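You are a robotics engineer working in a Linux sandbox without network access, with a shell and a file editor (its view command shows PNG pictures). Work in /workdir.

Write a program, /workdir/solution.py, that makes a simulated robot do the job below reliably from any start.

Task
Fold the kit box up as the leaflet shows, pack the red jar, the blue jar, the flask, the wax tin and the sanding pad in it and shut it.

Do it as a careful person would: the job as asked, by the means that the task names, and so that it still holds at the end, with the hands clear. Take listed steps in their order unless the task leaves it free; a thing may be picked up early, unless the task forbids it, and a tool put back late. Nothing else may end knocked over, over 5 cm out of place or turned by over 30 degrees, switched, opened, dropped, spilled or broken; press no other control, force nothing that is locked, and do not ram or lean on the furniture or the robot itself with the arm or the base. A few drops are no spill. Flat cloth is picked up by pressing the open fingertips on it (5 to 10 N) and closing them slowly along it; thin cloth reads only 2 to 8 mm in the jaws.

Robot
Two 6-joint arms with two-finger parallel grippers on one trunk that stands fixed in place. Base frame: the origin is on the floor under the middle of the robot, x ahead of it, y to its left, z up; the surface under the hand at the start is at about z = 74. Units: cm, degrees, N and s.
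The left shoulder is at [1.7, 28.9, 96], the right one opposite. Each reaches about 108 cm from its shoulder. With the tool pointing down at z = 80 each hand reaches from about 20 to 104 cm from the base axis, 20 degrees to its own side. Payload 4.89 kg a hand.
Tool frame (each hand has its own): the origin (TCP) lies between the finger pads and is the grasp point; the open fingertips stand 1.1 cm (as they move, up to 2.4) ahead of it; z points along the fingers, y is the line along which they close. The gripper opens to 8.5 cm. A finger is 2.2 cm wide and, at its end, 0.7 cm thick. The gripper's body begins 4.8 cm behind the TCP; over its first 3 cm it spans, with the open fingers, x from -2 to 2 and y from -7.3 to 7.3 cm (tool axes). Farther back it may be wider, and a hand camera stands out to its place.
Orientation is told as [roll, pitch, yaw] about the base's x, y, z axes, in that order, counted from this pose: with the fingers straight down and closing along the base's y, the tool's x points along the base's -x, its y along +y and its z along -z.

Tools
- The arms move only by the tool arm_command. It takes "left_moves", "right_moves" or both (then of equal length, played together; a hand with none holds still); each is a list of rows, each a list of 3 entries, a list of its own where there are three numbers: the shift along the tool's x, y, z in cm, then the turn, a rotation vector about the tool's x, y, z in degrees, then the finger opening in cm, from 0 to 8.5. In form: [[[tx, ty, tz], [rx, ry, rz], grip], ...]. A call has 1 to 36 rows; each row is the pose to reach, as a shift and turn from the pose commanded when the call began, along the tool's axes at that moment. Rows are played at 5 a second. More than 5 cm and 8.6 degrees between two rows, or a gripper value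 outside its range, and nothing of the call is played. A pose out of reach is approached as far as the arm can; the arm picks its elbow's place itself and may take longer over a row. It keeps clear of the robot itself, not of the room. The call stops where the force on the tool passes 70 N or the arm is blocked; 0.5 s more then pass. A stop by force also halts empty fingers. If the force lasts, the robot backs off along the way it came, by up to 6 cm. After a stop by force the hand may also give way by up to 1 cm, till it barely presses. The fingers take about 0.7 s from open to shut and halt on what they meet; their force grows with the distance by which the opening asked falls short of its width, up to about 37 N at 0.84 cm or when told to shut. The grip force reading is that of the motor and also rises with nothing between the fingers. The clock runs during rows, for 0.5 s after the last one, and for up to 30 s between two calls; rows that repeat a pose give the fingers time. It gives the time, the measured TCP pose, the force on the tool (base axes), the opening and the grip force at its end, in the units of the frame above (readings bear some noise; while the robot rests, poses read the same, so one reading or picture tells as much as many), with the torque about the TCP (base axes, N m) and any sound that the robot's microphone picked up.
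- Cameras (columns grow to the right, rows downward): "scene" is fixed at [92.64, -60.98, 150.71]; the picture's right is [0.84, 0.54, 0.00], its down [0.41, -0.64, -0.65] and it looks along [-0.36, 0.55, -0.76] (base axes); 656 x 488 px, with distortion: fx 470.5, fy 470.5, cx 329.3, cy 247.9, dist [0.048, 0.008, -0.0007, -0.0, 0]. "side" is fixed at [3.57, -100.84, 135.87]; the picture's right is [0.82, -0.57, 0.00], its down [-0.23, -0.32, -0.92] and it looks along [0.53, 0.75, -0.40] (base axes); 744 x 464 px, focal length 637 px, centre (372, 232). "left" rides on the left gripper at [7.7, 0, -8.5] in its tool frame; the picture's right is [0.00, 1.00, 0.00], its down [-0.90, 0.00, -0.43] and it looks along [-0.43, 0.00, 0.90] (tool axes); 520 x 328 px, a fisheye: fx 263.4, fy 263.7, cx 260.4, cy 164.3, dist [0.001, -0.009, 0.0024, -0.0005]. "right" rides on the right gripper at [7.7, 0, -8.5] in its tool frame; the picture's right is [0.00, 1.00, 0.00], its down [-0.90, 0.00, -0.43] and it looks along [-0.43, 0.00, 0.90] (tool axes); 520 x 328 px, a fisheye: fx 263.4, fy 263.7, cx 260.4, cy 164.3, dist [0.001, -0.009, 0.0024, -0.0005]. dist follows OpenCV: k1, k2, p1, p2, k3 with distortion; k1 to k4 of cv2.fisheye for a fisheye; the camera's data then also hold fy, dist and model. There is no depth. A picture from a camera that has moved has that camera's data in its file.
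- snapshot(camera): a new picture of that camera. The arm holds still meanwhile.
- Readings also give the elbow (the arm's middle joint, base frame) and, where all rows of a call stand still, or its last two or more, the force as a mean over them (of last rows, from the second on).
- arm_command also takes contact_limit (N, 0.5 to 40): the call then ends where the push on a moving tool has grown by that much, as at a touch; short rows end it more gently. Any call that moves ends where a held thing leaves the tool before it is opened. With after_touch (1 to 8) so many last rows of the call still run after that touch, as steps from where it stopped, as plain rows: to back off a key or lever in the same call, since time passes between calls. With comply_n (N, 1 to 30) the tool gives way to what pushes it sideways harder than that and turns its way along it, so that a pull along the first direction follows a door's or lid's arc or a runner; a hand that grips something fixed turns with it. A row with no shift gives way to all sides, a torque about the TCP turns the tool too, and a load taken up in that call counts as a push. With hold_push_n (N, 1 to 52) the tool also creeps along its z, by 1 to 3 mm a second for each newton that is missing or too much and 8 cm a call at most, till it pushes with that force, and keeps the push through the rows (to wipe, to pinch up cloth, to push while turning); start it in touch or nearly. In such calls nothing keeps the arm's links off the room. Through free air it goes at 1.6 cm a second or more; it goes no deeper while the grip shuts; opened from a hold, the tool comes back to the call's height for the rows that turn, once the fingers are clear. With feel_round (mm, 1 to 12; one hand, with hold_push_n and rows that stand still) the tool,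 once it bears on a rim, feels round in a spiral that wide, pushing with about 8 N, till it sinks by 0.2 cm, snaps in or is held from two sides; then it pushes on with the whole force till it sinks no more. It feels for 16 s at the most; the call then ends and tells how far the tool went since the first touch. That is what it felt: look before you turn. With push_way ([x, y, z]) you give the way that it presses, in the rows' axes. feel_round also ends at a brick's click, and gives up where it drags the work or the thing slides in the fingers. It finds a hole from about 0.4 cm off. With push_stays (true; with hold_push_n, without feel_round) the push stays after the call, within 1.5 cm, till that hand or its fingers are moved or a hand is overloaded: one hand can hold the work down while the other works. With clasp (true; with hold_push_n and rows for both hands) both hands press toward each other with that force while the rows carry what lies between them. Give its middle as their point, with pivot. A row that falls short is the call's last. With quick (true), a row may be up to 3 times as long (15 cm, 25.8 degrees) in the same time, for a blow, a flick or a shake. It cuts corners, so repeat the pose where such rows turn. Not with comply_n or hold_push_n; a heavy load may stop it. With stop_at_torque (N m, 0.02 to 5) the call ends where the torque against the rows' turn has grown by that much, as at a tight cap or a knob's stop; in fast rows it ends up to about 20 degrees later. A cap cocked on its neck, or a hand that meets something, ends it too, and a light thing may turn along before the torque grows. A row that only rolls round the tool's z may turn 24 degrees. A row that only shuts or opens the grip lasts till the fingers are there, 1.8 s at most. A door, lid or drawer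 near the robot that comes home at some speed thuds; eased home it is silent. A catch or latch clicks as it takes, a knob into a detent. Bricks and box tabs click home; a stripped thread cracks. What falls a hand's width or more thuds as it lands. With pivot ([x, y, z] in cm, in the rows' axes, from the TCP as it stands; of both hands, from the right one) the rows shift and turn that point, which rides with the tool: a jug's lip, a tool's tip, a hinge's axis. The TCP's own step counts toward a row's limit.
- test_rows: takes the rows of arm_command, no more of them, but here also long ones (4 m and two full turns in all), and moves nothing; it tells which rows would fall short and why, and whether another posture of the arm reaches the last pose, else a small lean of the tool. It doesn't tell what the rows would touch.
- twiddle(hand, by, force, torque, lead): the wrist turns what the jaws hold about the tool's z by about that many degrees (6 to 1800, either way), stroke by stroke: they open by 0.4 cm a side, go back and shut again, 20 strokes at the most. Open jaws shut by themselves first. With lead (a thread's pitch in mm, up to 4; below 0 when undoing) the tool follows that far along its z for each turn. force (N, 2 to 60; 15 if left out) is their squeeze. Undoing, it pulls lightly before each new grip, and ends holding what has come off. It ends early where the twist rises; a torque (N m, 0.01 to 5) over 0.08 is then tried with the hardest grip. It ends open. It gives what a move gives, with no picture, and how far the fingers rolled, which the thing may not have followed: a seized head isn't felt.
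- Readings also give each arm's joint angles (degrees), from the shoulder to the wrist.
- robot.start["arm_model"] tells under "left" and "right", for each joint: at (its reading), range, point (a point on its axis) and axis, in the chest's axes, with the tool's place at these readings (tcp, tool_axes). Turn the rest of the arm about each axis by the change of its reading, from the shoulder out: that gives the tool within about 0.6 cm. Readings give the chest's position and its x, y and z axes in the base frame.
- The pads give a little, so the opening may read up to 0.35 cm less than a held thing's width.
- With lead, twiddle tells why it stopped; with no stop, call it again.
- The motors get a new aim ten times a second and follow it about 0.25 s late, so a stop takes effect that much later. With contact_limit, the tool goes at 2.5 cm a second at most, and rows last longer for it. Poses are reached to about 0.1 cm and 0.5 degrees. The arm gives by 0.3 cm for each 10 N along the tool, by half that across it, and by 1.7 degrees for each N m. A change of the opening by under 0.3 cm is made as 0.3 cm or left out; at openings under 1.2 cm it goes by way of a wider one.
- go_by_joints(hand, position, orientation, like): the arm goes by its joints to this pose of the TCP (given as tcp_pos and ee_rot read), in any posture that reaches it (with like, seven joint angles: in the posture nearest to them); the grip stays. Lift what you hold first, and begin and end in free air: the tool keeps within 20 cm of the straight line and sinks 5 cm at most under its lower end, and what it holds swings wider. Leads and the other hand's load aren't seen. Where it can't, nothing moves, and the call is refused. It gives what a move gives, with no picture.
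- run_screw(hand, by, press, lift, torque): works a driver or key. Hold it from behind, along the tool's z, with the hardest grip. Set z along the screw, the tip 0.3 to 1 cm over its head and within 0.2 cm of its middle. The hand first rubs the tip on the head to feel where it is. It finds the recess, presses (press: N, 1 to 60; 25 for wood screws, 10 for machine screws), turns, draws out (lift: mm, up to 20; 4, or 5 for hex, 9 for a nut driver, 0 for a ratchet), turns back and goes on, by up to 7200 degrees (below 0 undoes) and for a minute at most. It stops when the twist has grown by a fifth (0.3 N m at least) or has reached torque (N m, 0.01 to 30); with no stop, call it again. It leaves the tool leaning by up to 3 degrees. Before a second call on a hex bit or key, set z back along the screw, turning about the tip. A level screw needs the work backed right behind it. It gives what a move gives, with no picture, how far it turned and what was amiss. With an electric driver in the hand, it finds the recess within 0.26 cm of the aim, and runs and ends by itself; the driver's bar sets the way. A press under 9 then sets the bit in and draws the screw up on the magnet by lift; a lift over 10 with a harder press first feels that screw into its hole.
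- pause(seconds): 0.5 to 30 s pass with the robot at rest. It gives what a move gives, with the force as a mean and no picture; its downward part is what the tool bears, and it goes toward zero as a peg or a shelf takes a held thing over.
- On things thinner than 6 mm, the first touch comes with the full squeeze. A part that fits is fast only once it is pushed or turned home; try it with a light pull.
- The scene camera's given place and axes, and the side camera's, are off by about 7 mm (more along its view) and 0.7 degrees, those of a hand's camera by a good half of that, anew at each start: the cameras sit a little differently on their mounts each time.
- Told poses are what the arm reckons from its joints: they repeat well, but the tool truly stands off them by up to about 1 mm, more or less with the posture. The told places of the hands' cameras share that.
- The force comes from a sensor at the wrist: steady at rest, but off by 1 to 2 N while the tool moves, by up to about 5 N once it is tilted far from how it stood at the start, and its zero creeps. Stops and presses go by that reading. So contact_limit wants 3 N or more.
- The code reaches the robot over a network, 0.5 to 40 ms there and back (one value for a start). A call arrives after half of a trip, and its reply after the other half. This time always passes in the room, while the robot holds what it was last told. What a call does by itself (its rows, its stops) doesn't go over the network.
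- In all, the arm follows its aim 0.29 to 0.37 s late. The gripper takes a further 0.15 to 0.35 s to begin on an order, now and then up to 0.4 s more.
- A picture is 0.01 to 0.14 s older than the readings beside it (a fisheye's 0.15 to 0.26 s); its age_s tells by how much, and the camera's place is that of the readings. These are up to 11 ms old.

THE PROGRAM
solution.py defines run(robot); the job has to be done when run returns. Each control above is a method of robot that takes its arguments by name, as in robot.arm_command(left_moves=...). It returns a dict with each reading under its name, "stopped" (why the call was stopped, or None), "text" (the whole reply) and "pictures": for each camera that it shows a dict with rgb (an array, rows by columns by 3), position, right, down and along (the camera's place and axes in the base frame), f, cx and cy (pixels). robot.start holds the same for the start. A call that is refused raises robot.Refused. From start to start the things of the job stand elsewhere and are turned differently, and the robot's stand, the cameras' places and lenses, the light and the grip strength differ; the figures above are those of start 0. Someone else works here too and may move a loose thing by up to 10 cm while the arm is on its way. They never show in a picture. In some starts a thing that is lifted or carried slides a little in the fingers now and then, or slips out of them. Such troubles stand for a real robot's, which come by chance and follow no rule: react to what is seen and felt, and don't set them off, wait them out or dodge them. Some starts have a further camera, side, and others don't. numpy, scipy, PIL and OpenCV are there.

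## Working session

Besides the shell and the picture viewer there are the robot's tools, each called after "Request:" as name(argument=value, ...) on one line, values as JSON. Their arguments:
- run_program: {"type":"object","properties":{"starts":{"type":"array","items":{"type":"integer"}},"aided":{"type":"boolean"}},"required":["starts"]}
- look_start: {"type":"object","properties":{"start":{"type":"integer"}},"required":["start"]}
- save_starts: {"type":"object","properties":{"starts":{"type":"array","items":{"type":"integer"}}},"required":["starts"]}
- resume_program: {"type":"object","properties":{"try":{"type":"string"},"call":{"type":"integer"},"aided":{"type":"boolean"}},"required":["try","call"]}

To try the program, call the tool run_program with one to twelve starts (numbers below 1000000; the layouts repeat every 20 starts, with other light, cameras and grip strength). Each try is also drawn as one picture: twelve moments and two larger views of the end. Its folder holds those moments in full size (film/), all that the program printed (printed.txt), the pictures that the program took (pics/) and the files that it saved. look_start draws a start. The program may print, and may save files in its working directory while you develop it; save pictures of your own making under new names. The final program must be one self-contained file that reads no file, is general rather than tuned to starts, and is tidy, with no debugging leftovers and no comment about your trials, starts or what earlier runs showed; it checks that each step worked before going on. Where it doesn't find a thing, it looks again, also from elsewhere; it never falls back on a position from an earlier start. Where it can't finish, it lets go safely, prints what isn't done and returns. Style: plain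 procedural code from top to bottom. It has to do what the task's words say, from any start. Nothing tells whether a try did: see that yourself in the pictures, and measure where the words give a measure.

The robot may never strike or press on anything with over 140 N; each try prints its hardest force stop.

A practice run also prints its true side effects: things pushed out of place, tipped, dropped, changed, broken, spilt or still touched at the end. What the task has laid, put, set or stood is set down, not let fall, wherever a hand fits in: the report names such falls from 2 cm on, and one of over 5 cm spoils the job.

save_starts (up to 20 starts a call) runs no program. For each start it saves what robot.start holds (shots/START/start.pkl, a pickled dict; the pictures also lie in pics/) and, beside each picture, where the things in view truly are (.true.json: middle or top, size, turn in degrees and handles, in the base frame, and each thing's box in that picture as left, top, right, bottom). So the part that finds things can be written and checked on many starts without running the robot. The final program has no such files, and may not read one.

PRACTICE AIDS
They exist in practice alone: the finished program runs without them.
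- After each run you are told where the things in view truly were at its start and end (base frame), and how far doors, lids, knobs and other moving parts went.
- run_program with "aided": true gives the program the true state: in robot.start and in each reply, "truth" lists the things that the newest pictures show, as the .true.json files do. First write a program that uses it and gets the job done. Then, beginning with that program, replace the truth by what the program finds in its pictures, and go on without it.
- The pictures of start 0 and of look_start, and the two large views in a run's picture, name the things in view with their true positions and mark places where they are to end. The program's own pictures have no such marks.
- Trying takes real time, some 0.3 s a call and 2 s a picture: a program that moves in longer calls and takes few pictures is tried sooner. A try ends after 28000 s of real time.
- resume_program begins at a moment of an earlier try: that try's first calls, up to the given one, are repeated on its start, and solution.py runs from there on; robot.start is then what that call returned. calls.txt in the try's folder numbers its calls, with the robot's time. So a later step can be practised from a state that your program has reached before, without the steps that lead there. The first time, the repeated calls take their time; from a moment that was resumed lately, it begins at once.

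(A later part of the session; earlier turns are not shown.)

```bash
cd /workdir && cat src/5_fold.py
```

```text
# ---------------------------------------------------------------- keeping track of the box

def search_box(pictures):
    """Looks for the box, folded as it is, up to 12 cm from where it was: card where it stands and wood round it."""
    card = on_panels(panel_frames(S['box'], S['fold']), SPREAD)
    steps = np.meshgrid(np.arange(-12, 12.1, 1.0), np.arange(-12, 12.1, 1.0), np.arange(-24, 25, 4.0))
    poses = S['box'] + np.reshape(steps, (3, -1)).T
    score = np.zeros(len(poses))
    for picture in pictures:
        eye = camera_of(picture)[0]
        hidden = np.zeros(MAP.shape[:2], bool)
        hidden[cells(eye + (card - eye) * ((eye[2] - TABLE) / np.maximum(eye[2] - card[:, 2:], 1)))] = True
        away = ndimage.distance_transform_edt(~ndimage.binary_closing(hidden, np.ones((4, 4)))) * CELL
        ring = MAP[(away > 0.6) & (away < 2.6)][::7]
        for points, sign in ((card[::19], -1), (np.c_[ring, np.full(len(ring), TABLE)], 1)):
            flat = placed(seen_from(points[:, :2], S['box']), poses)
            wood = sample(picture['woody'], project(picture, np.dstack([flat, np.broadcast_to(points[:, 2], flat.shape[:2])])))
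            score += sign * np.nan_to_num(wood, nan=0.4).mean(1)
    fits, folds = [], S['fold']
    for pose in [S['box'], *poses[np.argsort(-score)[:3]]]:
        S['box'], S['fold'] = pose, folds
        fits.append((fit_box(pictures), S['box'], S['fold']))
    _, S['box'], S['fold'] = max(fits, key=lambda fit: fit[0])


def measure(pictures, names):
    """Takes the box's place, and the angles of these folds, from pictures."""
    before = S['box'], S['fold']
    if fit_box(pictures) < 0.4:
        S['box'], S['fold'] = before
        search_box(pictures)
    for name in names:
        find_fold(pictures, name)
    if fit_box(pictures, (5, 3, 3)) < 0.25:
        S['box'], S['fold'] = before
        raise Trouble('the box is not to be seen where it was')


def look(places, *names):
    """Takes each given hand above the box, at its own y, and measures the box from there."""
    move({hand: [shifted(S[hand], Z * max(0, TABLE + 20 - tip_of(hand)[2])), overview(hand, y)] for hand, y in places.items()})
    pictures = photograph(*places)
    measure(pictures, names)
    return pictures


def hold_down(hand, y, axes, newtons):
    move({hand: at_box([0, y, 12], axes)})
    lower(hand, at_box([0, y, 1.3], axes), 7)
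    press([hand], newtons)


def check_hold(hand, y):
    if np.linalg.norm(in_box(tip_of(hand))[:2] - [0, y]) > 1.5:
        raise Trouble('the box has moved')


# ---------------------------------------------------------------- raising a flat panel

def pad_poses(hinge, out, yaw, gap, lean=6):
    """Poses of the open hand by the place of its outer pad's tip: how far out from a hinge, and how high."""
    axes = posture(yaw, lean, out)
    outward = axes[:, 1] * np.sign(axes[:, 1] @ out)
    return lambda reach, height: at_box(hinge + out * reach + Z * height - outward * gap / 2, axes, gap)


def edge_point(length, angle, preload, overlap):
    """Where the pad's tip goes for a fold's angle: it lifts the edge by friction at first, later it pushes on the face."""
    out, up = np.array([cos(angle), sin(angle)]), np.array([sin(angle), -cos(angle)])
    if angle > 90:
        return (length - overlap) * out + HALF * up + [0, HALF]
    inward = np.interp(angle, [30, 50, 80], [preload, 0.7 * min(preload, 0.7), 0])
    below = np.interp(angle, [0, 50, 85], [0.1, 0.1, overlap])
    return length * out + HALF * up + [-inward, HALF - below]


def catch_edge(hand, pose, out, length, newtons):
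    """Sets the pad on the bench beside a panel and pushes on its edge. Gives how far out of place the edge is, and the hand's give."""
    move({hand: pose(length + 0.9, 9)})
    free = force(hand)
    lower(hand, pose(length + 0.9, 0.6), 2.5)
    move({hand: pose(length + 0.8, -0.1)}, cm=0.5)
    zero, reach = force(hand), length - newtons / STIFFNESS
    while reach > length - 1.8:
        move({hand: pose(reach, -0.1)}, cm=0.5)
        push = (force(hand) - zero) @ box_way(out)
        if push > 0.8 * newtons:
            return reach + push / STIFFNESS - length, push / STIFFNESS, free
        reach -= (newtons - push) / 20
    return 0.0, 0.6, free


def crease(hand, name, hinge, length, yaw, final, seconds, gap=5.0, overlap=1.25):
    """Folds a panel up from the bench to this angle, holds it there a while and lets it spring back."""
    out = HINGES[name][2]
    offset, preload, free = catch_edge(hand, pad_poses(hinge, out, yaw, gap), out, length, 15)
    pose = pad_poses(hinge + out * offset, out, yaw, gap)
    for angle in (6, 14, 22, 30):
        move({hand: pose(*edge_point(length, angle, preload, overlap))}, cm=0.4)
        push = (force(hand) - free) @ box_way(out * cos(angle) + Z * sin(angle))
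        trace(f'{name} {angle} {push:.1f} {preload:.2f} {offset:.2f}')
        preload = min(1.3, preload + max(0, 14 - push) / STIFFNESS * (push > 2))
    arc = np.linspace(30, final, int((final - 30) * length / 30) + 2)[1:]
    move({hand: [pose(*edge_point(length, angle, preload, overlap)) for angle in arc]})
    rest(seconds)
    back = [pad_poses(hinge, out, yaw, gap)(*edge_point(length, angle, 0, overlap) + [0.3, 0.2])
            for angle in np.linspace(final, 0.5 * final, 8)[1:]]
    move({hand: back + [shifted(back[-1], 4 * Z)]})
    S['fold'][name] = 0.55 * final


def repeat_till_folded(name, least, action, places, *others):
    for _ in range(3):
        if S['fold'][name] >= least:
            return
        action()
        look(places, name, *others)
    if S['fold'][name] < least:
        raise Trouble(f'the {name} does not stay folded')


# ---------------------------------------------------------------- the sides and their ears

def finger_reach(direction, axes):
    """How far the shut fingers stand out from their middle in a direction."""
    along = np.abs(direction @ axes)
    return max(1.1 * along[0] + 0.7 * along[1], 0.7 * along[0] + 1.2 * along[1])


def fold_side(sx):
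    crease(LID_HAND, END[sx] + 'side', 9.65 * sx * X + 3.5 * Y, 5.55, -90, 160, 5)
    S['fold'][END[sx] + 'front ear'] = S['fold'][END[sx] + 'back ear'] = -26


def fold_ear(hand, sx, sy, axes):
    """Sweeps an upright ear round its hinge with the shut fingers, well past the right angle."""
    hinge, out, inward = np.array([9.7 * sx, 7.82 * sy, 2.0]), Y * sy, -X * sx

    def pose(angle, height=0.0):
        face, along = out * sin(angle) - inward * cos(angle), out * cos(angle) + inward * sin(angle)
        return at_box(hinge + 3.9 * along + face * (HALF + finger_reach(face, axes)) + Z * height, axes)

    move({hand: pose(-52, 7)})
    lower(hand, pose(-52), 4.5)
    move({hand: [pose(angle) for angle in np.linspace(-35, 154, 17)]})
    rest(4)
    move({hand: [pose(angle) for angle in np.linspace(154, 65, 6)[1:]] + [pose(65, 7)]})
    S['fold'][END[sx] + ('back ear' if sy > 0 else 'front ear')] = 86


def square_side(sx):
    """Pushes a side upright again, so that its ears lie level."""
    def pose(x, z):
        return at_box([sx * (x + 1.1), -3.5, z], posture(0))

    move({FRONT_HAND: pose(12.2, 9)})
    lower(FRONT_HAND, pose(12.2, 3.5), 3)
    move({FRONT_HAND: [pose(9.4, 3.5)] * 8 + [pose(12.2, 3.5), pose(12.2, 9)]}, cm=1.0)
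    move({FRONT_HAND: at_box([0, -12, 12], posture(0))})
    S['fold'][END[sx] + 'side'] = 89


def raise_sides():
    """Both sides go up and the back ears are turned in, while the front hand holds the base."""
    hold_down(FRONT_HAND, -3, posture(0, 28, -Y), 50)
    view = {LID_HAND: 10}
    look(view)
    check_hold(FRONT_HAND, -3)
    for sx, end in END.items():
        repeat_till_folded(end + 'side', 72, lambda: fold_side(sx), view)
    for sx, end in END.items():
        repeat_till_folded(end + 'back ear', 70, lambda: fold_ear(LID_HAND, sx, 1, posture(-90)), view)


# ---------------------------------------------------------------- the double front wall

def break_top_crease():
    """Curls the inner wall up by its edge, which leaves room for a finger under it. Tells whether the edge stayed on the pad."""
    pose = pad_poses(-8.16 * Y, -Y, 0, 5.0)
    offset, preload, free = catch_edge(FRONT_HAND, pose, -Y, 11.35, 11)
    pose = pad_poses(-(8.16 + offset) * Y, -Y, 0, 5.0)
    path = []
    for wall, top, inner in ((1, 3, 3), (2, 7, 7), (3, 14, 13), (3, 26, 13), (3, 38, 12)):
        bend = 5.52 * np.array([cos(wall), sin(wall)]) + 0.67 * np.array([cos(wall + top), sin(wall + top)])
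        path.append(pose(*bend + edge_point(5.15, wall + top + inner, preload, 1.25)))
    move({FRONT_HAND: path}, cm=0.5)
    rest(2)
    held = np.linalg.norm(force(FRONT_HAND) - free) > 3
    trace(f'top crease {force(FRONT_HAND) - free} {offset:.2f}')
    move({FRONT_HAND: [pose(10.3, 3.2), pose(12.5, 2.5)]}, cm=0.7)
    return held


def raise_front():
    """Slides a finger under the inner wall and lifts the front wall upright with it."""
    for _ in range(2):
        if break_top_crease():
            break
    S['fold'].update({'wall top': 15, 'inner wall': 3})
    pose = pad_poses(-8.16 * Y, -Y, 0, 6.5, 40)
    move({FRONT_HAND: pose(13, 2.5)})
    move({FRONT_HAND: pose(12.6, 0.62)}, cm=1.0)
    if move({FRONT_HAND: pose(7.2, 0.62)}, cm=0.5, contact_limit=22):
        move({FRONT_HAND: pose(13, 1.0)}, cm=1.0)
        return
    move({FRONT_HAND: [pose(*np.interp(angle, [5, 25, 55, 92], [7.0, 6.2, 5.2, 4.8]) * np.array([cos(angle), sin(angle)]) + HALF)
                       for angle in np.linspace(10, 92, 16)]})
    rest(3)
    move({FRONT_HAND: [pose(3.5, 3.4), pose(9, 3.4), pose(14, 6)]}, cm=1.0)
    S['fold']['front wall'] = 42


def roll_pose(wall, angle):
    """The open hand with one finger behind the front wall and the other on the inner wall, rolled by this angle."""
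    def point(wall, angle):
        top = min(angle, 90)
        bend = np.array([0, 0.67 * sin(top), 5.52 + 0.67 * cos(top)])
        contact = bend + 3 * np.array([0, sin(angle), cos(angle)]) + HALF * np.array([0, -cos(angle), sin(angle)])
        return turn(X, 90 - wall) @ contact + [0, -8.16, HALF]

    lean = np.interp(angle, [70, 90, 180], [40, 25, 0])
    axes = posture(0, lean, -Y)
    gap = (point(90, max(angle, 70))[1] + 8.31) / cos(lean)
    return at_box(point(wall, angle) - axes[:, 1] * gap / 2, axes, gap)


def astride_front(gap, height, outside=0.0):
    return at_box([0, -8.31 - outside + gap / 2, height], posture(0), gap)


def roll_front():
    """Pushes the front wall against the ears and rolls the inner wall down over them."""
    start = shifted(roll_pose(min(S['fold']['front wall'], 60) - 2, 10), box_way(-4 * Y))
    move({FRONT_HAND: [shifted(start, box_way([0, -3, 6])), start]})
    move({FRONT_HAND: [roll_pose(wall, angle) for wall, angle in ((50, 20), (55, 45), (65, 65), (78, 70), (90, 70))]}, cm=0.6)
    move({FRONT_HAND: [roll_pose(90, angle) for angle in (80, 90, 105, 120, 135, 150)]}, cm=0.3, deg=2)
    move({FRONT_HAND: astride_front(2.9, 1.1)}, cm=0.3, deg=2)


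def lock_front():
    """Pinches the two walls together low down and presses on their top till both tabs have clicked into the base."""
    for gap in (2.4, 2.0, 1.6, 1.0):
        move({FRONT_HAND: [astride_front(gap, 1.1)] * 2})
    move({FRONT_HAND: [(*S[FRONT_HAND][:2], 0.0)] * 3})
    trace('pinched', FRONT_HAND)
    move({FRONT_HAND: [(*S[FRONT_HAND][:2], 4.0)] * 3})
    lift(FRONT_HAND, 9)
    S['fold'].update({'front wall': 89.5, 'wall top': 90, 'inner wall': 87})
    for x in (0, -5.3, 5.3):
        above = at_box([x, -7.6, 9], posture(0))
        move({FRONT_HAND: [above] * 3})
        move({FRONT_HAND: shifted(above, -2.5 * Z)}, cm=1.0)
        for newtons in (8, 28):
            move({FRONT_HAND: [S[FRONT_HAND]] * 7}, hold_push_n=newtons)
            trace(f'press {x} {newtons}', FRONT_HAND)
        move({FRONT_HAND: above}, cm=1.5)
        if S['clicks'] >= 2:
            return


def build_front():
    """The front ears are turned in and the front wall is rolled over them and locked, while the other hand holds the base."""
    hold_down(LID_HAND, 4, posture(0, 28, Y), 45)
    view = {FRONT_HAND: -10}
    look(view)
    check_hold(LID_HAND, 4)
    if S['fold']['front wall'] < 25:
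        for sx, end in END.items():
            repeat_till_folded(end + 'front ear', 70, lambda: fold_ear(FRONT_HAND, sx, -1, posture(0)), view)
        for sx in END:
            square_side(sx)
        repeat_till_folded('front wall', 25, raise_front, view)
    for _ in range(4):
        if S['fold']['front wall'] < 80:
            roll_front()
        else:
            lower(FRONT_HAND, astride_front(5.5, 1.6, 0.8), 8)
            move({FRONT_HAND: [astride_front(3.8, 1.4), astride_front(2.9, 1.1)]}, cm=0.3)
        lock_front()
        look(view, 'front wall')
        if S['fold']['front wall'] < 80:
            S['fold'].update({'wall top': 45, 'inner wall': 10})
        elif S['clicks'] >= 2:
            return
    raise Trouble('the tabs of the front wall do not click home')


# ---------------------------------------------------------------- the lid

def fold_lid_edges():
    """The wings are folded square. The flap gets a weaker crease, so that it will bear on the front wall and keep the lid shut."""
    hold_down(FRONT_HAND, 15.5, posture(90, 18, -Y), 45)
    view = {LID_HAND: 28}
    look(view)
    check_hold(FRONT_HAND, 15.5)
    for sx, end in END.items():
        repeat_till_folded(end + 'wing', 84, lambda: crease(LID_HAND, end + 'wing', 9.22 * sx * X + 24 * Y, 4.65, -90, 168, 4,
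                                                            overlap=1.9), view)
    repeat_till_folded('flap', 40, lambda: crease(LID_HAND, 'flap', 28.96 * Y, 4.6, 0, 110, 1, gap=4.0), view)


def lid_point(wall, lid, along):
    """A point on the outside of the lid."""
    slope = wall + lid
    bend = np.array([0, 8.16 + 5.49 * cos(wall), HALF + 5.49 * sin(wall)])
    return bend + along * np.array([0, cos(slope), sin(slope)]) + HALF * np.array([0, sin(slope), -cos(slope)])


def behind_lid(wall, lid, along, gap=0.0):
    """The hand leaning far back, with its upper finger bearing on the outside of the lid."""
    axes = posture(0, 50, Y)
    return at_box(lid_point(wall, lid, along) + axes[:, 1] * (gap / 2 + 0.7 * (wall + lid < 130)), axes, gap)


def lift_by_flap():
    """Pinches the flap and swings the lid up about the back wall's foot, which leaves room for a finger under it."""
    def pose(angle, gap, out=1.6):
        axes = posture(0, min(angle + S['fold']['flap'] - 82, 25), -Y)
        return at_box(np.array([0, 8.16 + 21 * cos(angle), HALF + 21 * sin(angle)]) - out * axes[:, 2], axes, gap)

    start = max(0, S['fold']['back wall'])
    move({LID_HAND: pose(start, 3.5, 8)})
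    if move({LID_HAND: pose(start, 3.5)}, cm=1.0, contact_limit=10):
        raise Trouble('the fingers did not get round the flap')
    move({LID_HAND: [pose(start, 0)] * 3})
    move({LID_HAND: [pose(angle, 0) for angle in np.linspace(start, 55, 14)[1:]]})
    rest(2)
    move({LID_HAND: [pose(angle, 0) for angle in np.linspace(55, 20, 6)[1:]]})
    move({LID_HAND: [pose(20, 5)] * 3 + [pose(20, 5, 7)]})
    S['fold']['back wall'] = 20


def push_back_up():
    start = S['fold']['back wall'] - 6
    move({LID_HAND: [at_box([0, 36, 20], posture(0, 20, Y)), at_box([0, 35, 4], posture(0, 50, Y)), at_box([0, 28, 2.5], posture(0, 50, Y))]})
    move({LID_HAND: [behind_lid(angle, 0, 13.3) for angle in np.linspace(start, 93, 9)]}, cm=1.5)
    rest(4)
    move({LID_HAND: [behind_lid(angle, 0, 13.3) for angle in np.linspace(80, 28, 6)] + [at_box([0, 33, 9], posture(0, 50, Y))]}, cm=1.5)
    S['fold']['back wall'] = 37


def raise_back():
    """The back wall is creased up while the front hand holds the base."""
    hold_down(FRONT_HAND, 3.2, posture(0, 25, -Y), 30)
    view = {LID_HAND: 24}
    look(view)
    check_hold(FRONT_HAND, 3.2)
    repeat_till_folded('back wall', 12, lift_by_flap, view)
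    repeat_till_folded('back wall', 29, push_back_up, view)
```

```bash
cd /workdir && cat src/6_main.py dev/overlay.py
```

```text
# ---------------------------------------------------------------- packing

def room_in_tray(points, low, high):
    """How far flat points of the box frame lie inside these bounds."""
    return np.minimum(points - low, high - points).min(-1)


def in_tray(name):
    """A thing's pose in the box frame."""
    pose = S['things'][name]
    return np.r_[seen_from(pose[None, :2], S['box'])[0], pose[2] - S['box'][2]]


def is_packed(name):
    """Whether a thing lies on the base, clear of where the wings and the flap come down."""
    return room_in_tray(placed(footprint(name), in_tray(name)), [-8.85, -6.85], [8.85, 7.7]).min() > 0


def packing_place(name):
    """The place nearest to the planned one that leaves room round the thing and round the fingers."""
    planned, half = np.array(THINGS[name][5], float), THINGS[name][1] / 2
    fine = np.meshgrid(np.arange(-1, 1.1, 0.125), np.arange(-1, 1.1, 0.125), np.arange(-12, 13, 4))
    coarse = np.meshgrid(np.arange(-7, 7.1, 0.4), np.arange(-4.6, 5.5, 0.4), np.arange(-90, 90, 10))
    places = np.vstack([planned + np.reshape(fine, (3, -1)).T, np.reshape(coarse, (3, -1)).T])
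    rim = placed(footprint(name), places)
    fingers = placed(np.array([(x, side * (half + y)) for x in (-1.1, 0, 1.1) for y in (0.4, 1.5) for side in (-1, 1)]), places)
    knuckle = half + np.interp(THINGS[name][4], [0.6, 1.1], [3.2, 2.8])
    knuckles = placed(np.array([(x, side * knuckle) for x in (-1.4, 1.4) for side in (-1, 1)]), places)
    past_walls = np.maximum(room_in_tray(knuckles, [-9.5, -7.3], [9.5, 7.65]), room_in_tray(knuckles, [-3.65, 0], [3.65, 11.3]))
    room = np.minimum(room_in_tray(rim, [-8.75, -6.6], [8.75, 7.4]).min(1), past_walls.min(1))
    cost = 0.15 * np.linalg.norm(places[:, :2] - planned[:2], axis=1) + 0.004 * np.abs(wrap(places[:, 2] - planned[2], 180))
    for other in THINGS:
        if other != name and over_tray(S['things'][other]):
            room = np.minimum(room, beyond_thing(other, in_tray(other), np.hstack([rim, fingers])).min(1))
        elif other != name:
            cost += 0.5 * np.maximum(0, 0.3 - beyond_thing(other, THINGS[other][5], rim).min(1))
    best = places[np.argmin(cost + 4 * np.maximum(0, 0.35 - room))]
    return np.r_[in_room([*best[:2], 0])[:2], best[2] + S['box'][2]]


def look_into_box(hand):
    """Measures the box and the things in it; one that the walls hide is taken to lie where it was set down."""
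    inside = {name: in_tray(name) for name in THINGS if over_tray(S['things'][name])}
    travel(hand, at_box([4, 0, 18], posture(0), OPEN))
    pictures = photograph(hand)
    measure(pictures, ())
    for name, pose in inside.items():
        expected = np.r_[placed(pose[None, :2], S['box'])[0], pose[2] + S['box'][2]]
        if not spot(name, pictures) or np.linalg.norm(S['things'][name][:2] - expected[:2]) < 0.7:
            S['things'][name] = expected


def pack(name):
    """A thing that had to be taken with a leaning hand is first put down in the open."""
    for _ in range(5):
        hand = pick(name)
        done = not S['held'][hand]['lean'] and set_down(hand, packing_place(name), 2 * HALF, 7.5, 1.3)
        if hand in S['held']:
            put_aside(hand, S['box'])
        look_into_box(hand)
        if done and is_packed(name):
            return
    raise Trouble(f'the {name} does not go into the box')


def pack_all():
    for name in [*THINGS, *THINGS]:
        if not is_packed(name):
            pack(name)
    if not all(is_packed(name) for name in THINGS):
        raise Trouble('the things do not all lie in the box')


# ---------------------------------------------------------------- shutting

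def cupping(lid, along, low, clear=0.0):
    """The open hand over the box's rear corner: one finger on the lid, the other behind the back wall."""
    upper, lower_one = lid_point(90, lid, along), np.array([0, 8.31 + clear, low])
    axes = posture(0, np.degrees(np.arctan2(upper[2] - lower_one[2], lower_one[1] - upper[1])), Y)
    return at_box((upper + lower_one) / 2, axes, np.linalg.norm(lower_one - upper))


def shoehorn(y, z):
    """The shut fingers with their flat side toward the flap."""
    return at_box([0, y - 1.1, z], posture(90, 10, -Y))


def bring_lid_over():
    """With the front wall held down, the lid is pushed up and over till its wings have entered the box."""
    axes = posture(0, 60, -Y)
    rim = at_box(np.array([-3, -7.95, 6.4]) - 1.5 * axes[:, 1], axes, 3.0)
    move({FRONT_HAND: shifted(rim, box_way([0, -3, 9]))})
    lower(FRONT_HAND, rim, 4)
    press([FRONT_HAND], 18)
    wall, lid = S['fold']['back wall'], S['fold']['lid']
    start = behind_lid(wall - 12, min(lid, 10), 18, 7.0)
    move({LID_HAND: [shifted(start, Z * (TABLE + 24 - start[0][2])), start]})
    path = [behind_lid(angle, 0, np.interp(angle, [50, 70, 90], [13, 12, 8]), 7.0) for angle in np.linspace(wall - 7, 90, 7)]
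    move({LID_HAND: path}, cm=2)
    move({LID_HAND: [behind_lid(90, angle, along, 7.0) for angle, along in ((10, 7), (20, 6.3), (30, 6), (40, 5.6))]}, cm=1)
    move({LID_HAND: [cupping(angle, 5.4, 3.6, clear) for angle, clear in ((50, 0.4), (57, 0.1), (62, 0))]}, cm=0.7)
    move({FRONT_HAND: shifted(S[FRONT_HAND], box_way([0, -4, 2.5]))})
    S['fold'].update({'back wall': 90, 'lid': 57})


def shut_lid():
    bring_lid_over()
    first = S['box']
    closing = [cupping(angle, 5.8, 3.4) for angle in (68, 73, 78, 83)]
    last = [cupping(angle, 6.5, 3.2) for angle in (88, 93)]
    move({FRONT_HAND: [at_box([0, -16, 12], posture(0, 30, -Y)), at_box([0, -15, 20], posture(90, 30, -Y))]})
    measure(photograph(FRONT_HAND), ['lid'])
    if np.linalg.norm(S['box'][:2] - first[:2]) > 2.5 or S['fold']['lid'] < 45:
        raise Trouble('the lid did not come over')
    move({FRONT_HAND: [shoehorn(-14, 10), shoehorn(-9.9, 9.5)]})
    move({FRONT_HAND: [shoehorn(y, z) for y, z in ((-8.9, 9.1), (-7.9, 8.2), (-7.1, 7.2), (-6.6, 6.3))]}, cm=0.5)
    press([FRONT_HAND], 10)
    for pose in closing:
        move({LID_HAND: pose}, cm=0.7)
        if np.linalg.norm(force(LID_HAND)) > 28:
            raise Trouble('the lid jams')
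    move({FRONT_HAND: shifted(S[FRONT_HAND], box_way([0, -5, 5]))})
    move({LID_HAND: last}, cm=0.7)
    rest(3)
    move({LID_HAND: shifted(S[LID_HAND], box_way([0, 3, 8]))}, cm=1)
    S['fold'].update({'back wall': 88, 'lid': 92, 'flap': 87})
    rest(3)
    look({LID_HAND: 14, FRONT_HAND: -14}, 'back wall', 'lid')
    if S['fold']['back wall'] + S['fold']['lid'] < 175:
        raise Trouble('the lid does not stay shut')


# ---------------------------------------------------------------- the job

def let_go():
    """Sets down whatever is held and draws both hands back."""
    for hand in HANDS:
        try:
            if hand in S['held']:
                put_aside(hand, S['box'])
        except Trouble:
            if hand in S['held']:
                move({hand: shifted(S[hand], Z * (TABLE - tip_of(hand)[2]))}, cm=0.5, contact_limit=5)
                open_and_rise(hand, S['held'][hand]['name'], 1.8)
        try:
            if tip_of(hand)[2] < TABLE + 22:
                if 0.1 < reading(hand, 'finger_gap') < 2:
                    move({hand: [with_gap(S[hand], 3.5)] * 3})
                move({hand: shifted(S[hand], -7 * S[hand][1][:, 2])}, cm=1.5)
                lift(hand, 24)
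        except Trouble:
            lift(hand, 24)


def look_afresh(names):
    """Finds the box and the things again from high up."""
    for number in (0, 1, 3):
        pictures = survey_view(number)
        try:
            measure(pictures, names)
            break
        except Trouble:
            if not any(S['fold'].values()) and find_blank(pictures):
                break
    for name in THINGS:
        spot(name, pictures)


def carry_out(what, step, stations, names):
    """Does one step; after a mishap it lets go, looks at everything again and has another try."""
    for attempt in range(4):
        try:
            if attempt:
                look_afresh(names)
            if step in (raise_sides, build_front, fold_lid_edges):
                make_room()
            if stations:
                look(dict(zip(HANDS, stations)), *(names if attempt else ()))
            return step()
        except Trouble as trouble:
            print(f'Trying to {what}: {trouble}.')
            let_go()
    raise Trouble(f'could not {what}')


def run(robot):
    S.update(robot=robot, reply=robot.start, flip=np.ones(3), mount={hand: np.zeros(6) for hand in HANDS}, wood={},
             fold=dict.fromkeys(HINGES, 0.0), held={}, things={}, clicks=0)
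    take_poses()
    sides, front_ears, back_ears, wings = ([end + part for end in END.values()] for part in ('side', 'front ear', 'back ear', 'wing'))
    steps = [('raise the sides', raise_sides, (22, -12), sides + back_ears),
             ('build the front wall', build_front, (14, -18), ['front wall'] + front_ears),
             ('fold the edges of the lid', fold_lid_edges, (32, -2), wings + ['flap']),
             ('raise the back wall', raise_back, (28, -2), ['back wall']),
             ('pack the box', pack_all, (24, -14), ['back wall']),
             ('shut the box', shut_lid, (24, -14), ['back wall', 'lid'])]
    try:
        survey()
        while steps:
            carry_out(*steps[0])
            steps.pop(0)
        for hand in HANDS:
            stand_by(hand)
        print('The box is folded, packed and shut.')
    except Trouble as trouble:
        print(f'Giving up: {trouble}. Still to do: ' + ', '.join(step[0] for step in steps) + '.')


# ======== debug overlay
import pickle, time as _time, os
np.set_printoptions(precision=2, suppress=True, linewidth=220)
D = dict(ang={}, true={}, n=0, box=None)
NAMES = {'left side': 'near side', 'right side': 'far side', 'lid flap': 'flap', 'left lid wing': 'near wing', 'right lid wing': 'far wing',
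         'left front ear': 'near front ear', 'right front ear': 'far front ear', 'left back ear': 'near back ear', 'right back ear': 'far back ear'}
def _short(n): return ''.join(w[0] for w in n.split()) if n.startswith(('near', 'far')) else n.replace(' wall', '').replace('wall ', '')
def _absorb(reply):
    for t in reply.get('truth') or []:
        D['true'][t['name']] = t
def true_folds():
    out = {}
    for n, t in D['true'].items():
        if 'now' in t and n.startswith('kit box '):
            n = n[8:]
            if S['flip'][1] < 0: n = n.replace('left', '@').replace('right', 'left').replace('@', 'right')
            out[NAMES.get(n, n)] = t['now']
    return out
def true_box():
    b = D['true'].get('kit box')
    if not b: return None
    f = S['flip']; c = np.array(b['centre']) * f
    return np.array([c[0], c[1], wrap(b['yaw'] if f[1] > 0 else 180 - b['yaw'])])
def now(): return f"t{S['reply']['time']:.0f}"
def tstate():
    b = D['true'].get('kit box')
    return '' if not b else f"box {true_box()} tilt {b['tilt']} " + ' '.join(f'{_short(n)}={a:.0f}' for n, a in sorted(true_folds().items()) if abs(a) > 1.5)
_note = note
def note(reply):
    _absorb(reply); _note(reply)
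    for l in reply['text'].split('\n'):
        if l.startswith('heard'): print('  ', now(), l[:90])
    if reply.get('stopped') and 'changed' not in reply['stopped']: print('  ', now(), 'STOP', reply['stopped'][:100])
    if VERBOSE and 'box' in S:
        print('     ', now(), *[f"{h[0]} {in_box(tip_of(h))} F{force(h)} g{reading(h, 'finger_gap')}" for h in HANDS if np.linalg.norm(S[h][0] - D.get('last' + h, 0)) > 0 or 1], tstate()[26:] if VERBOSE > 1 else '')
def _boxes(gap):
    g = gap/2; L = tip_length(gap); out = []
    for s in (-1, 1):
        out += [((0, s*(g+0.45), L-1.9), (1.1, 0.5, 1.9)), ((0, s*(0.7*g+2.3), -3), (1.4, 1.5, 1.2))]
    out += [((0, 0, -6.3), (1.9, 5.8+0.35*g, 1.7)), ((0, 0, -13.5), (3.3, 3.3, 5.5)), ((7.65, 0, -9.35), (1.65, 2.2, 1.9)), ((-4.1, 0, -9.7), (1.1, 2, 2.3)), ((0, 0, -24.5), (4.5, 4.5, 5.5))]
    return np.array([o[0] for o in out], float), np.array([o[1] for o in out], float)
_G = np.array([[i, j, k] for i in (-1, -.5, 0, .5, 1) for j in (-1, -.5, 0, .5, 1) for k in (-1, -.5, 0, .5, 1) if max(abs(i), abs(j), abs(k)) == 1])
def hand_gap(a, b):
    best = 99
    if np.linalg.norm(a[0]-b[0]) > 45: return best
    for u, v in ((a, b), (b, a)):
        c, h = _boxes(u[2]); P = (c[:, None]+h[:, None]*_G).reshape(-1, 3)@u[1].T+u[0]
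        c, h = _boxes(v[2]); Q = (P-v[0])@v[1]
        d = np.abs(Q[:, None]-c)-h
        best = min(best, (np.linalg.norm(np.maximum(d, 0), axis=2)+np.minimum(d.max(2), 0)).min())
    return best
_play = play
def play(rows, options):
    n = len(next(iter(rows.values())))
    still = {h: (*measured(h), S[h][2]) for h in HANDS}
    d = [hand_gap(*[rows[h][i] if h in rows else still[h] for h in HANDS]) for i in range(n)]
    if min(d) < 0.7: print(f"   !! hands {min(d):.1f} apart at {now()} row {np.argmin(d)}/{n}")
    r = _play(rows, options)
    for h in rows:
        err = measured(h)[0] - rows[h][-1][0]
        if not r and np.linalg.norm(err) > 0.9 and np.linalg.norm(force(h)) < 3 and 'hold_push_n' not in options: print('  ', now(), h, 'short', err)
    return r
def _raw(p): return {k: v for k, v in p.items() if k not in ('smooth', 'grey', 'warmth', 'green', 'black', 'card', 'woody')}
def _state(): return pickle.loads(pickle.dumps({k: v for k, v in S.items() if k not in ('robot', 'reply', 'room', 'heights')}))
_photograph = photograph
def photograph(*hands):
    rest(0.6)
    out = []
    for hand in hands:
        r = S['robot'].snapshot(camera=real(hand)); _absorb(r)
        out.append(develop(dict(r['pictures'][real(hand)], camera=real(hand))))
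    D['n'] += 1
    pickle.dump(dict(pictures=[_raw(p) for p in out], S=_state(), true=D['true'], folds=true_folds(), box=true_box(), time=S['reply']['time']), open(f"look{D['n']:03d}.pkl", 'wb'))
    return out
_measure = measure
def measure(pictures, names):
    t = _time.process_time()
    try:
        _measure(pictures, names)
    finally:
        tb, tf = true_box(), true_folds()
        if tb is not None:
            bad = ' '.join(f"{_short(n)}:{S['fold'][n]:.0f}/{a:.0f}" for n, a in tf.items() if n in names or abs(S['fold'][n] - a) > 5)
            print(f"  {now()} look{D['n']} err {S['box'] - tb} {bad}")
        else:
            print(f"  {now()} look{D['n']} {S['box']}", ' '.join(f"{_short(n)}:{S['fold'][n]:.0f}" for n in names))
    if OVERRIDE and tb is not None:
        S['fold'] = {n: (tf.get(n, a) if abs(tf.get(n, a)) > 1 else 0.0) for n, a in S['fold'].items()}
        if np.abs(S['box'] - tb)[:2].max() > 0.2 or abs(S['box'][2] - tb[2]) > 1: S['box'] = tb
def _save_state(tag):
    pickle.dump({k: v for k, v in S.items() if k not in ('robot', 'reply')}, open(f"state_{tag}.pkl", 'wb'))
def _traced(name, show=lambda r, *a: ''):
    f = globals()[name]
    def g(*a, **k):
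        try:
            r = f(*a, **k)
        except Trouble as e:
            print(now(), name, 'TROUBLE', e, [f'{in_box(tip_of(h))} F{force(h)}' for h in HANDS] if 'box' in S else '', tstate()); raise
        print(now(), name, show(r, *a))
        return r
    globals()[name] = g
def _thing_err(name):
    t = D['true'].get(name)
    if not t: return ''
    c = np.array(t['centre']) * S['flip']
    return f"err {S['things'][name][:2] - c[:2]} z {c[2] - TABLE:.1f} tilt {t['tilt']}" + ('' if is_round(name) else f" yaw {wrap(S['things'][name][2] - t['yaw'] * S['flip'][1], 180):.0f}")
_traced('survey', lambda r: f"{S['box']} {tstate()}")
_traced('drag_blank', lambda r, g: f"goal {g} got {S['box']} {tstate()}")
_traced('take_hold', lambda r, n, h: f"{n} {h} {r} lean {S['held'].get(h, {}).get('lean')} gap {reading(h, 'finger_gap')}")
_traced('set_down', lambda r, h, p, *a: f"{h} {r} {p}")
_traced('pack', lambda r, n: f"{n} {in_tray(n)} {_thing_err(n)}")
_traced('carry_out', lambda r, w, *a: f"{w} {tstate()}")
_carry_out = carry_out
def carry_out(what, *a):
    _save_state(what.split()[0] + '_' + what.split()[-1] + f"_{S['reply']['time']:.0f}")
    if STOP_AT and what.startswith(STOP_AT): raise Trouble('stop here')
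    return _carry_out(what, *a)
def trace(text, hand=None):
    extra = f"tip {in_box(tip_of(hand))} F {force(hand)} g {reading(hand, 'finger_gap')} " + ' '.join(f'{_short(n)}={a:.0f}' for n, a in true_folds().items() if n in ('front wall', 'wall top', 'inner wall', 'lid', 'back wall', 'flap') and abs(a) > 2) if hand else ''
    print('    .', now(), text, extra)
_take_hold = take_hold
def take_hold(name, hand):
    r = _take_hold(name, hand)
    if r and INHAND: photograph(hand)
    return r
if RESUME:
    import base64, zlib
    def survey():
        keep = {k: S[k] for k in ('robot', 'reply')}
        S.update(pickle.loads(zlib.decompress(base64.b64decode(RESUME[1])))); S.update(keep); _absorb(S['reply'])
    _co = carry_out
    def carry_out(what, *a):
        if RESUME[0] and not what.startswith(RESUME[0]): return
        RESUME[0] = None
        return _co(what, *a)
import builtins, atexit
_log = open('log.txt', 'w')
def print(*a):
    builtins.print(*a, file=_log, flush=True)
    t = ' '.join(map(str, a))
    if not t.startswith(('t', ' ')) or 'TROUBLE' in t: builtins.print(t[:120])
```

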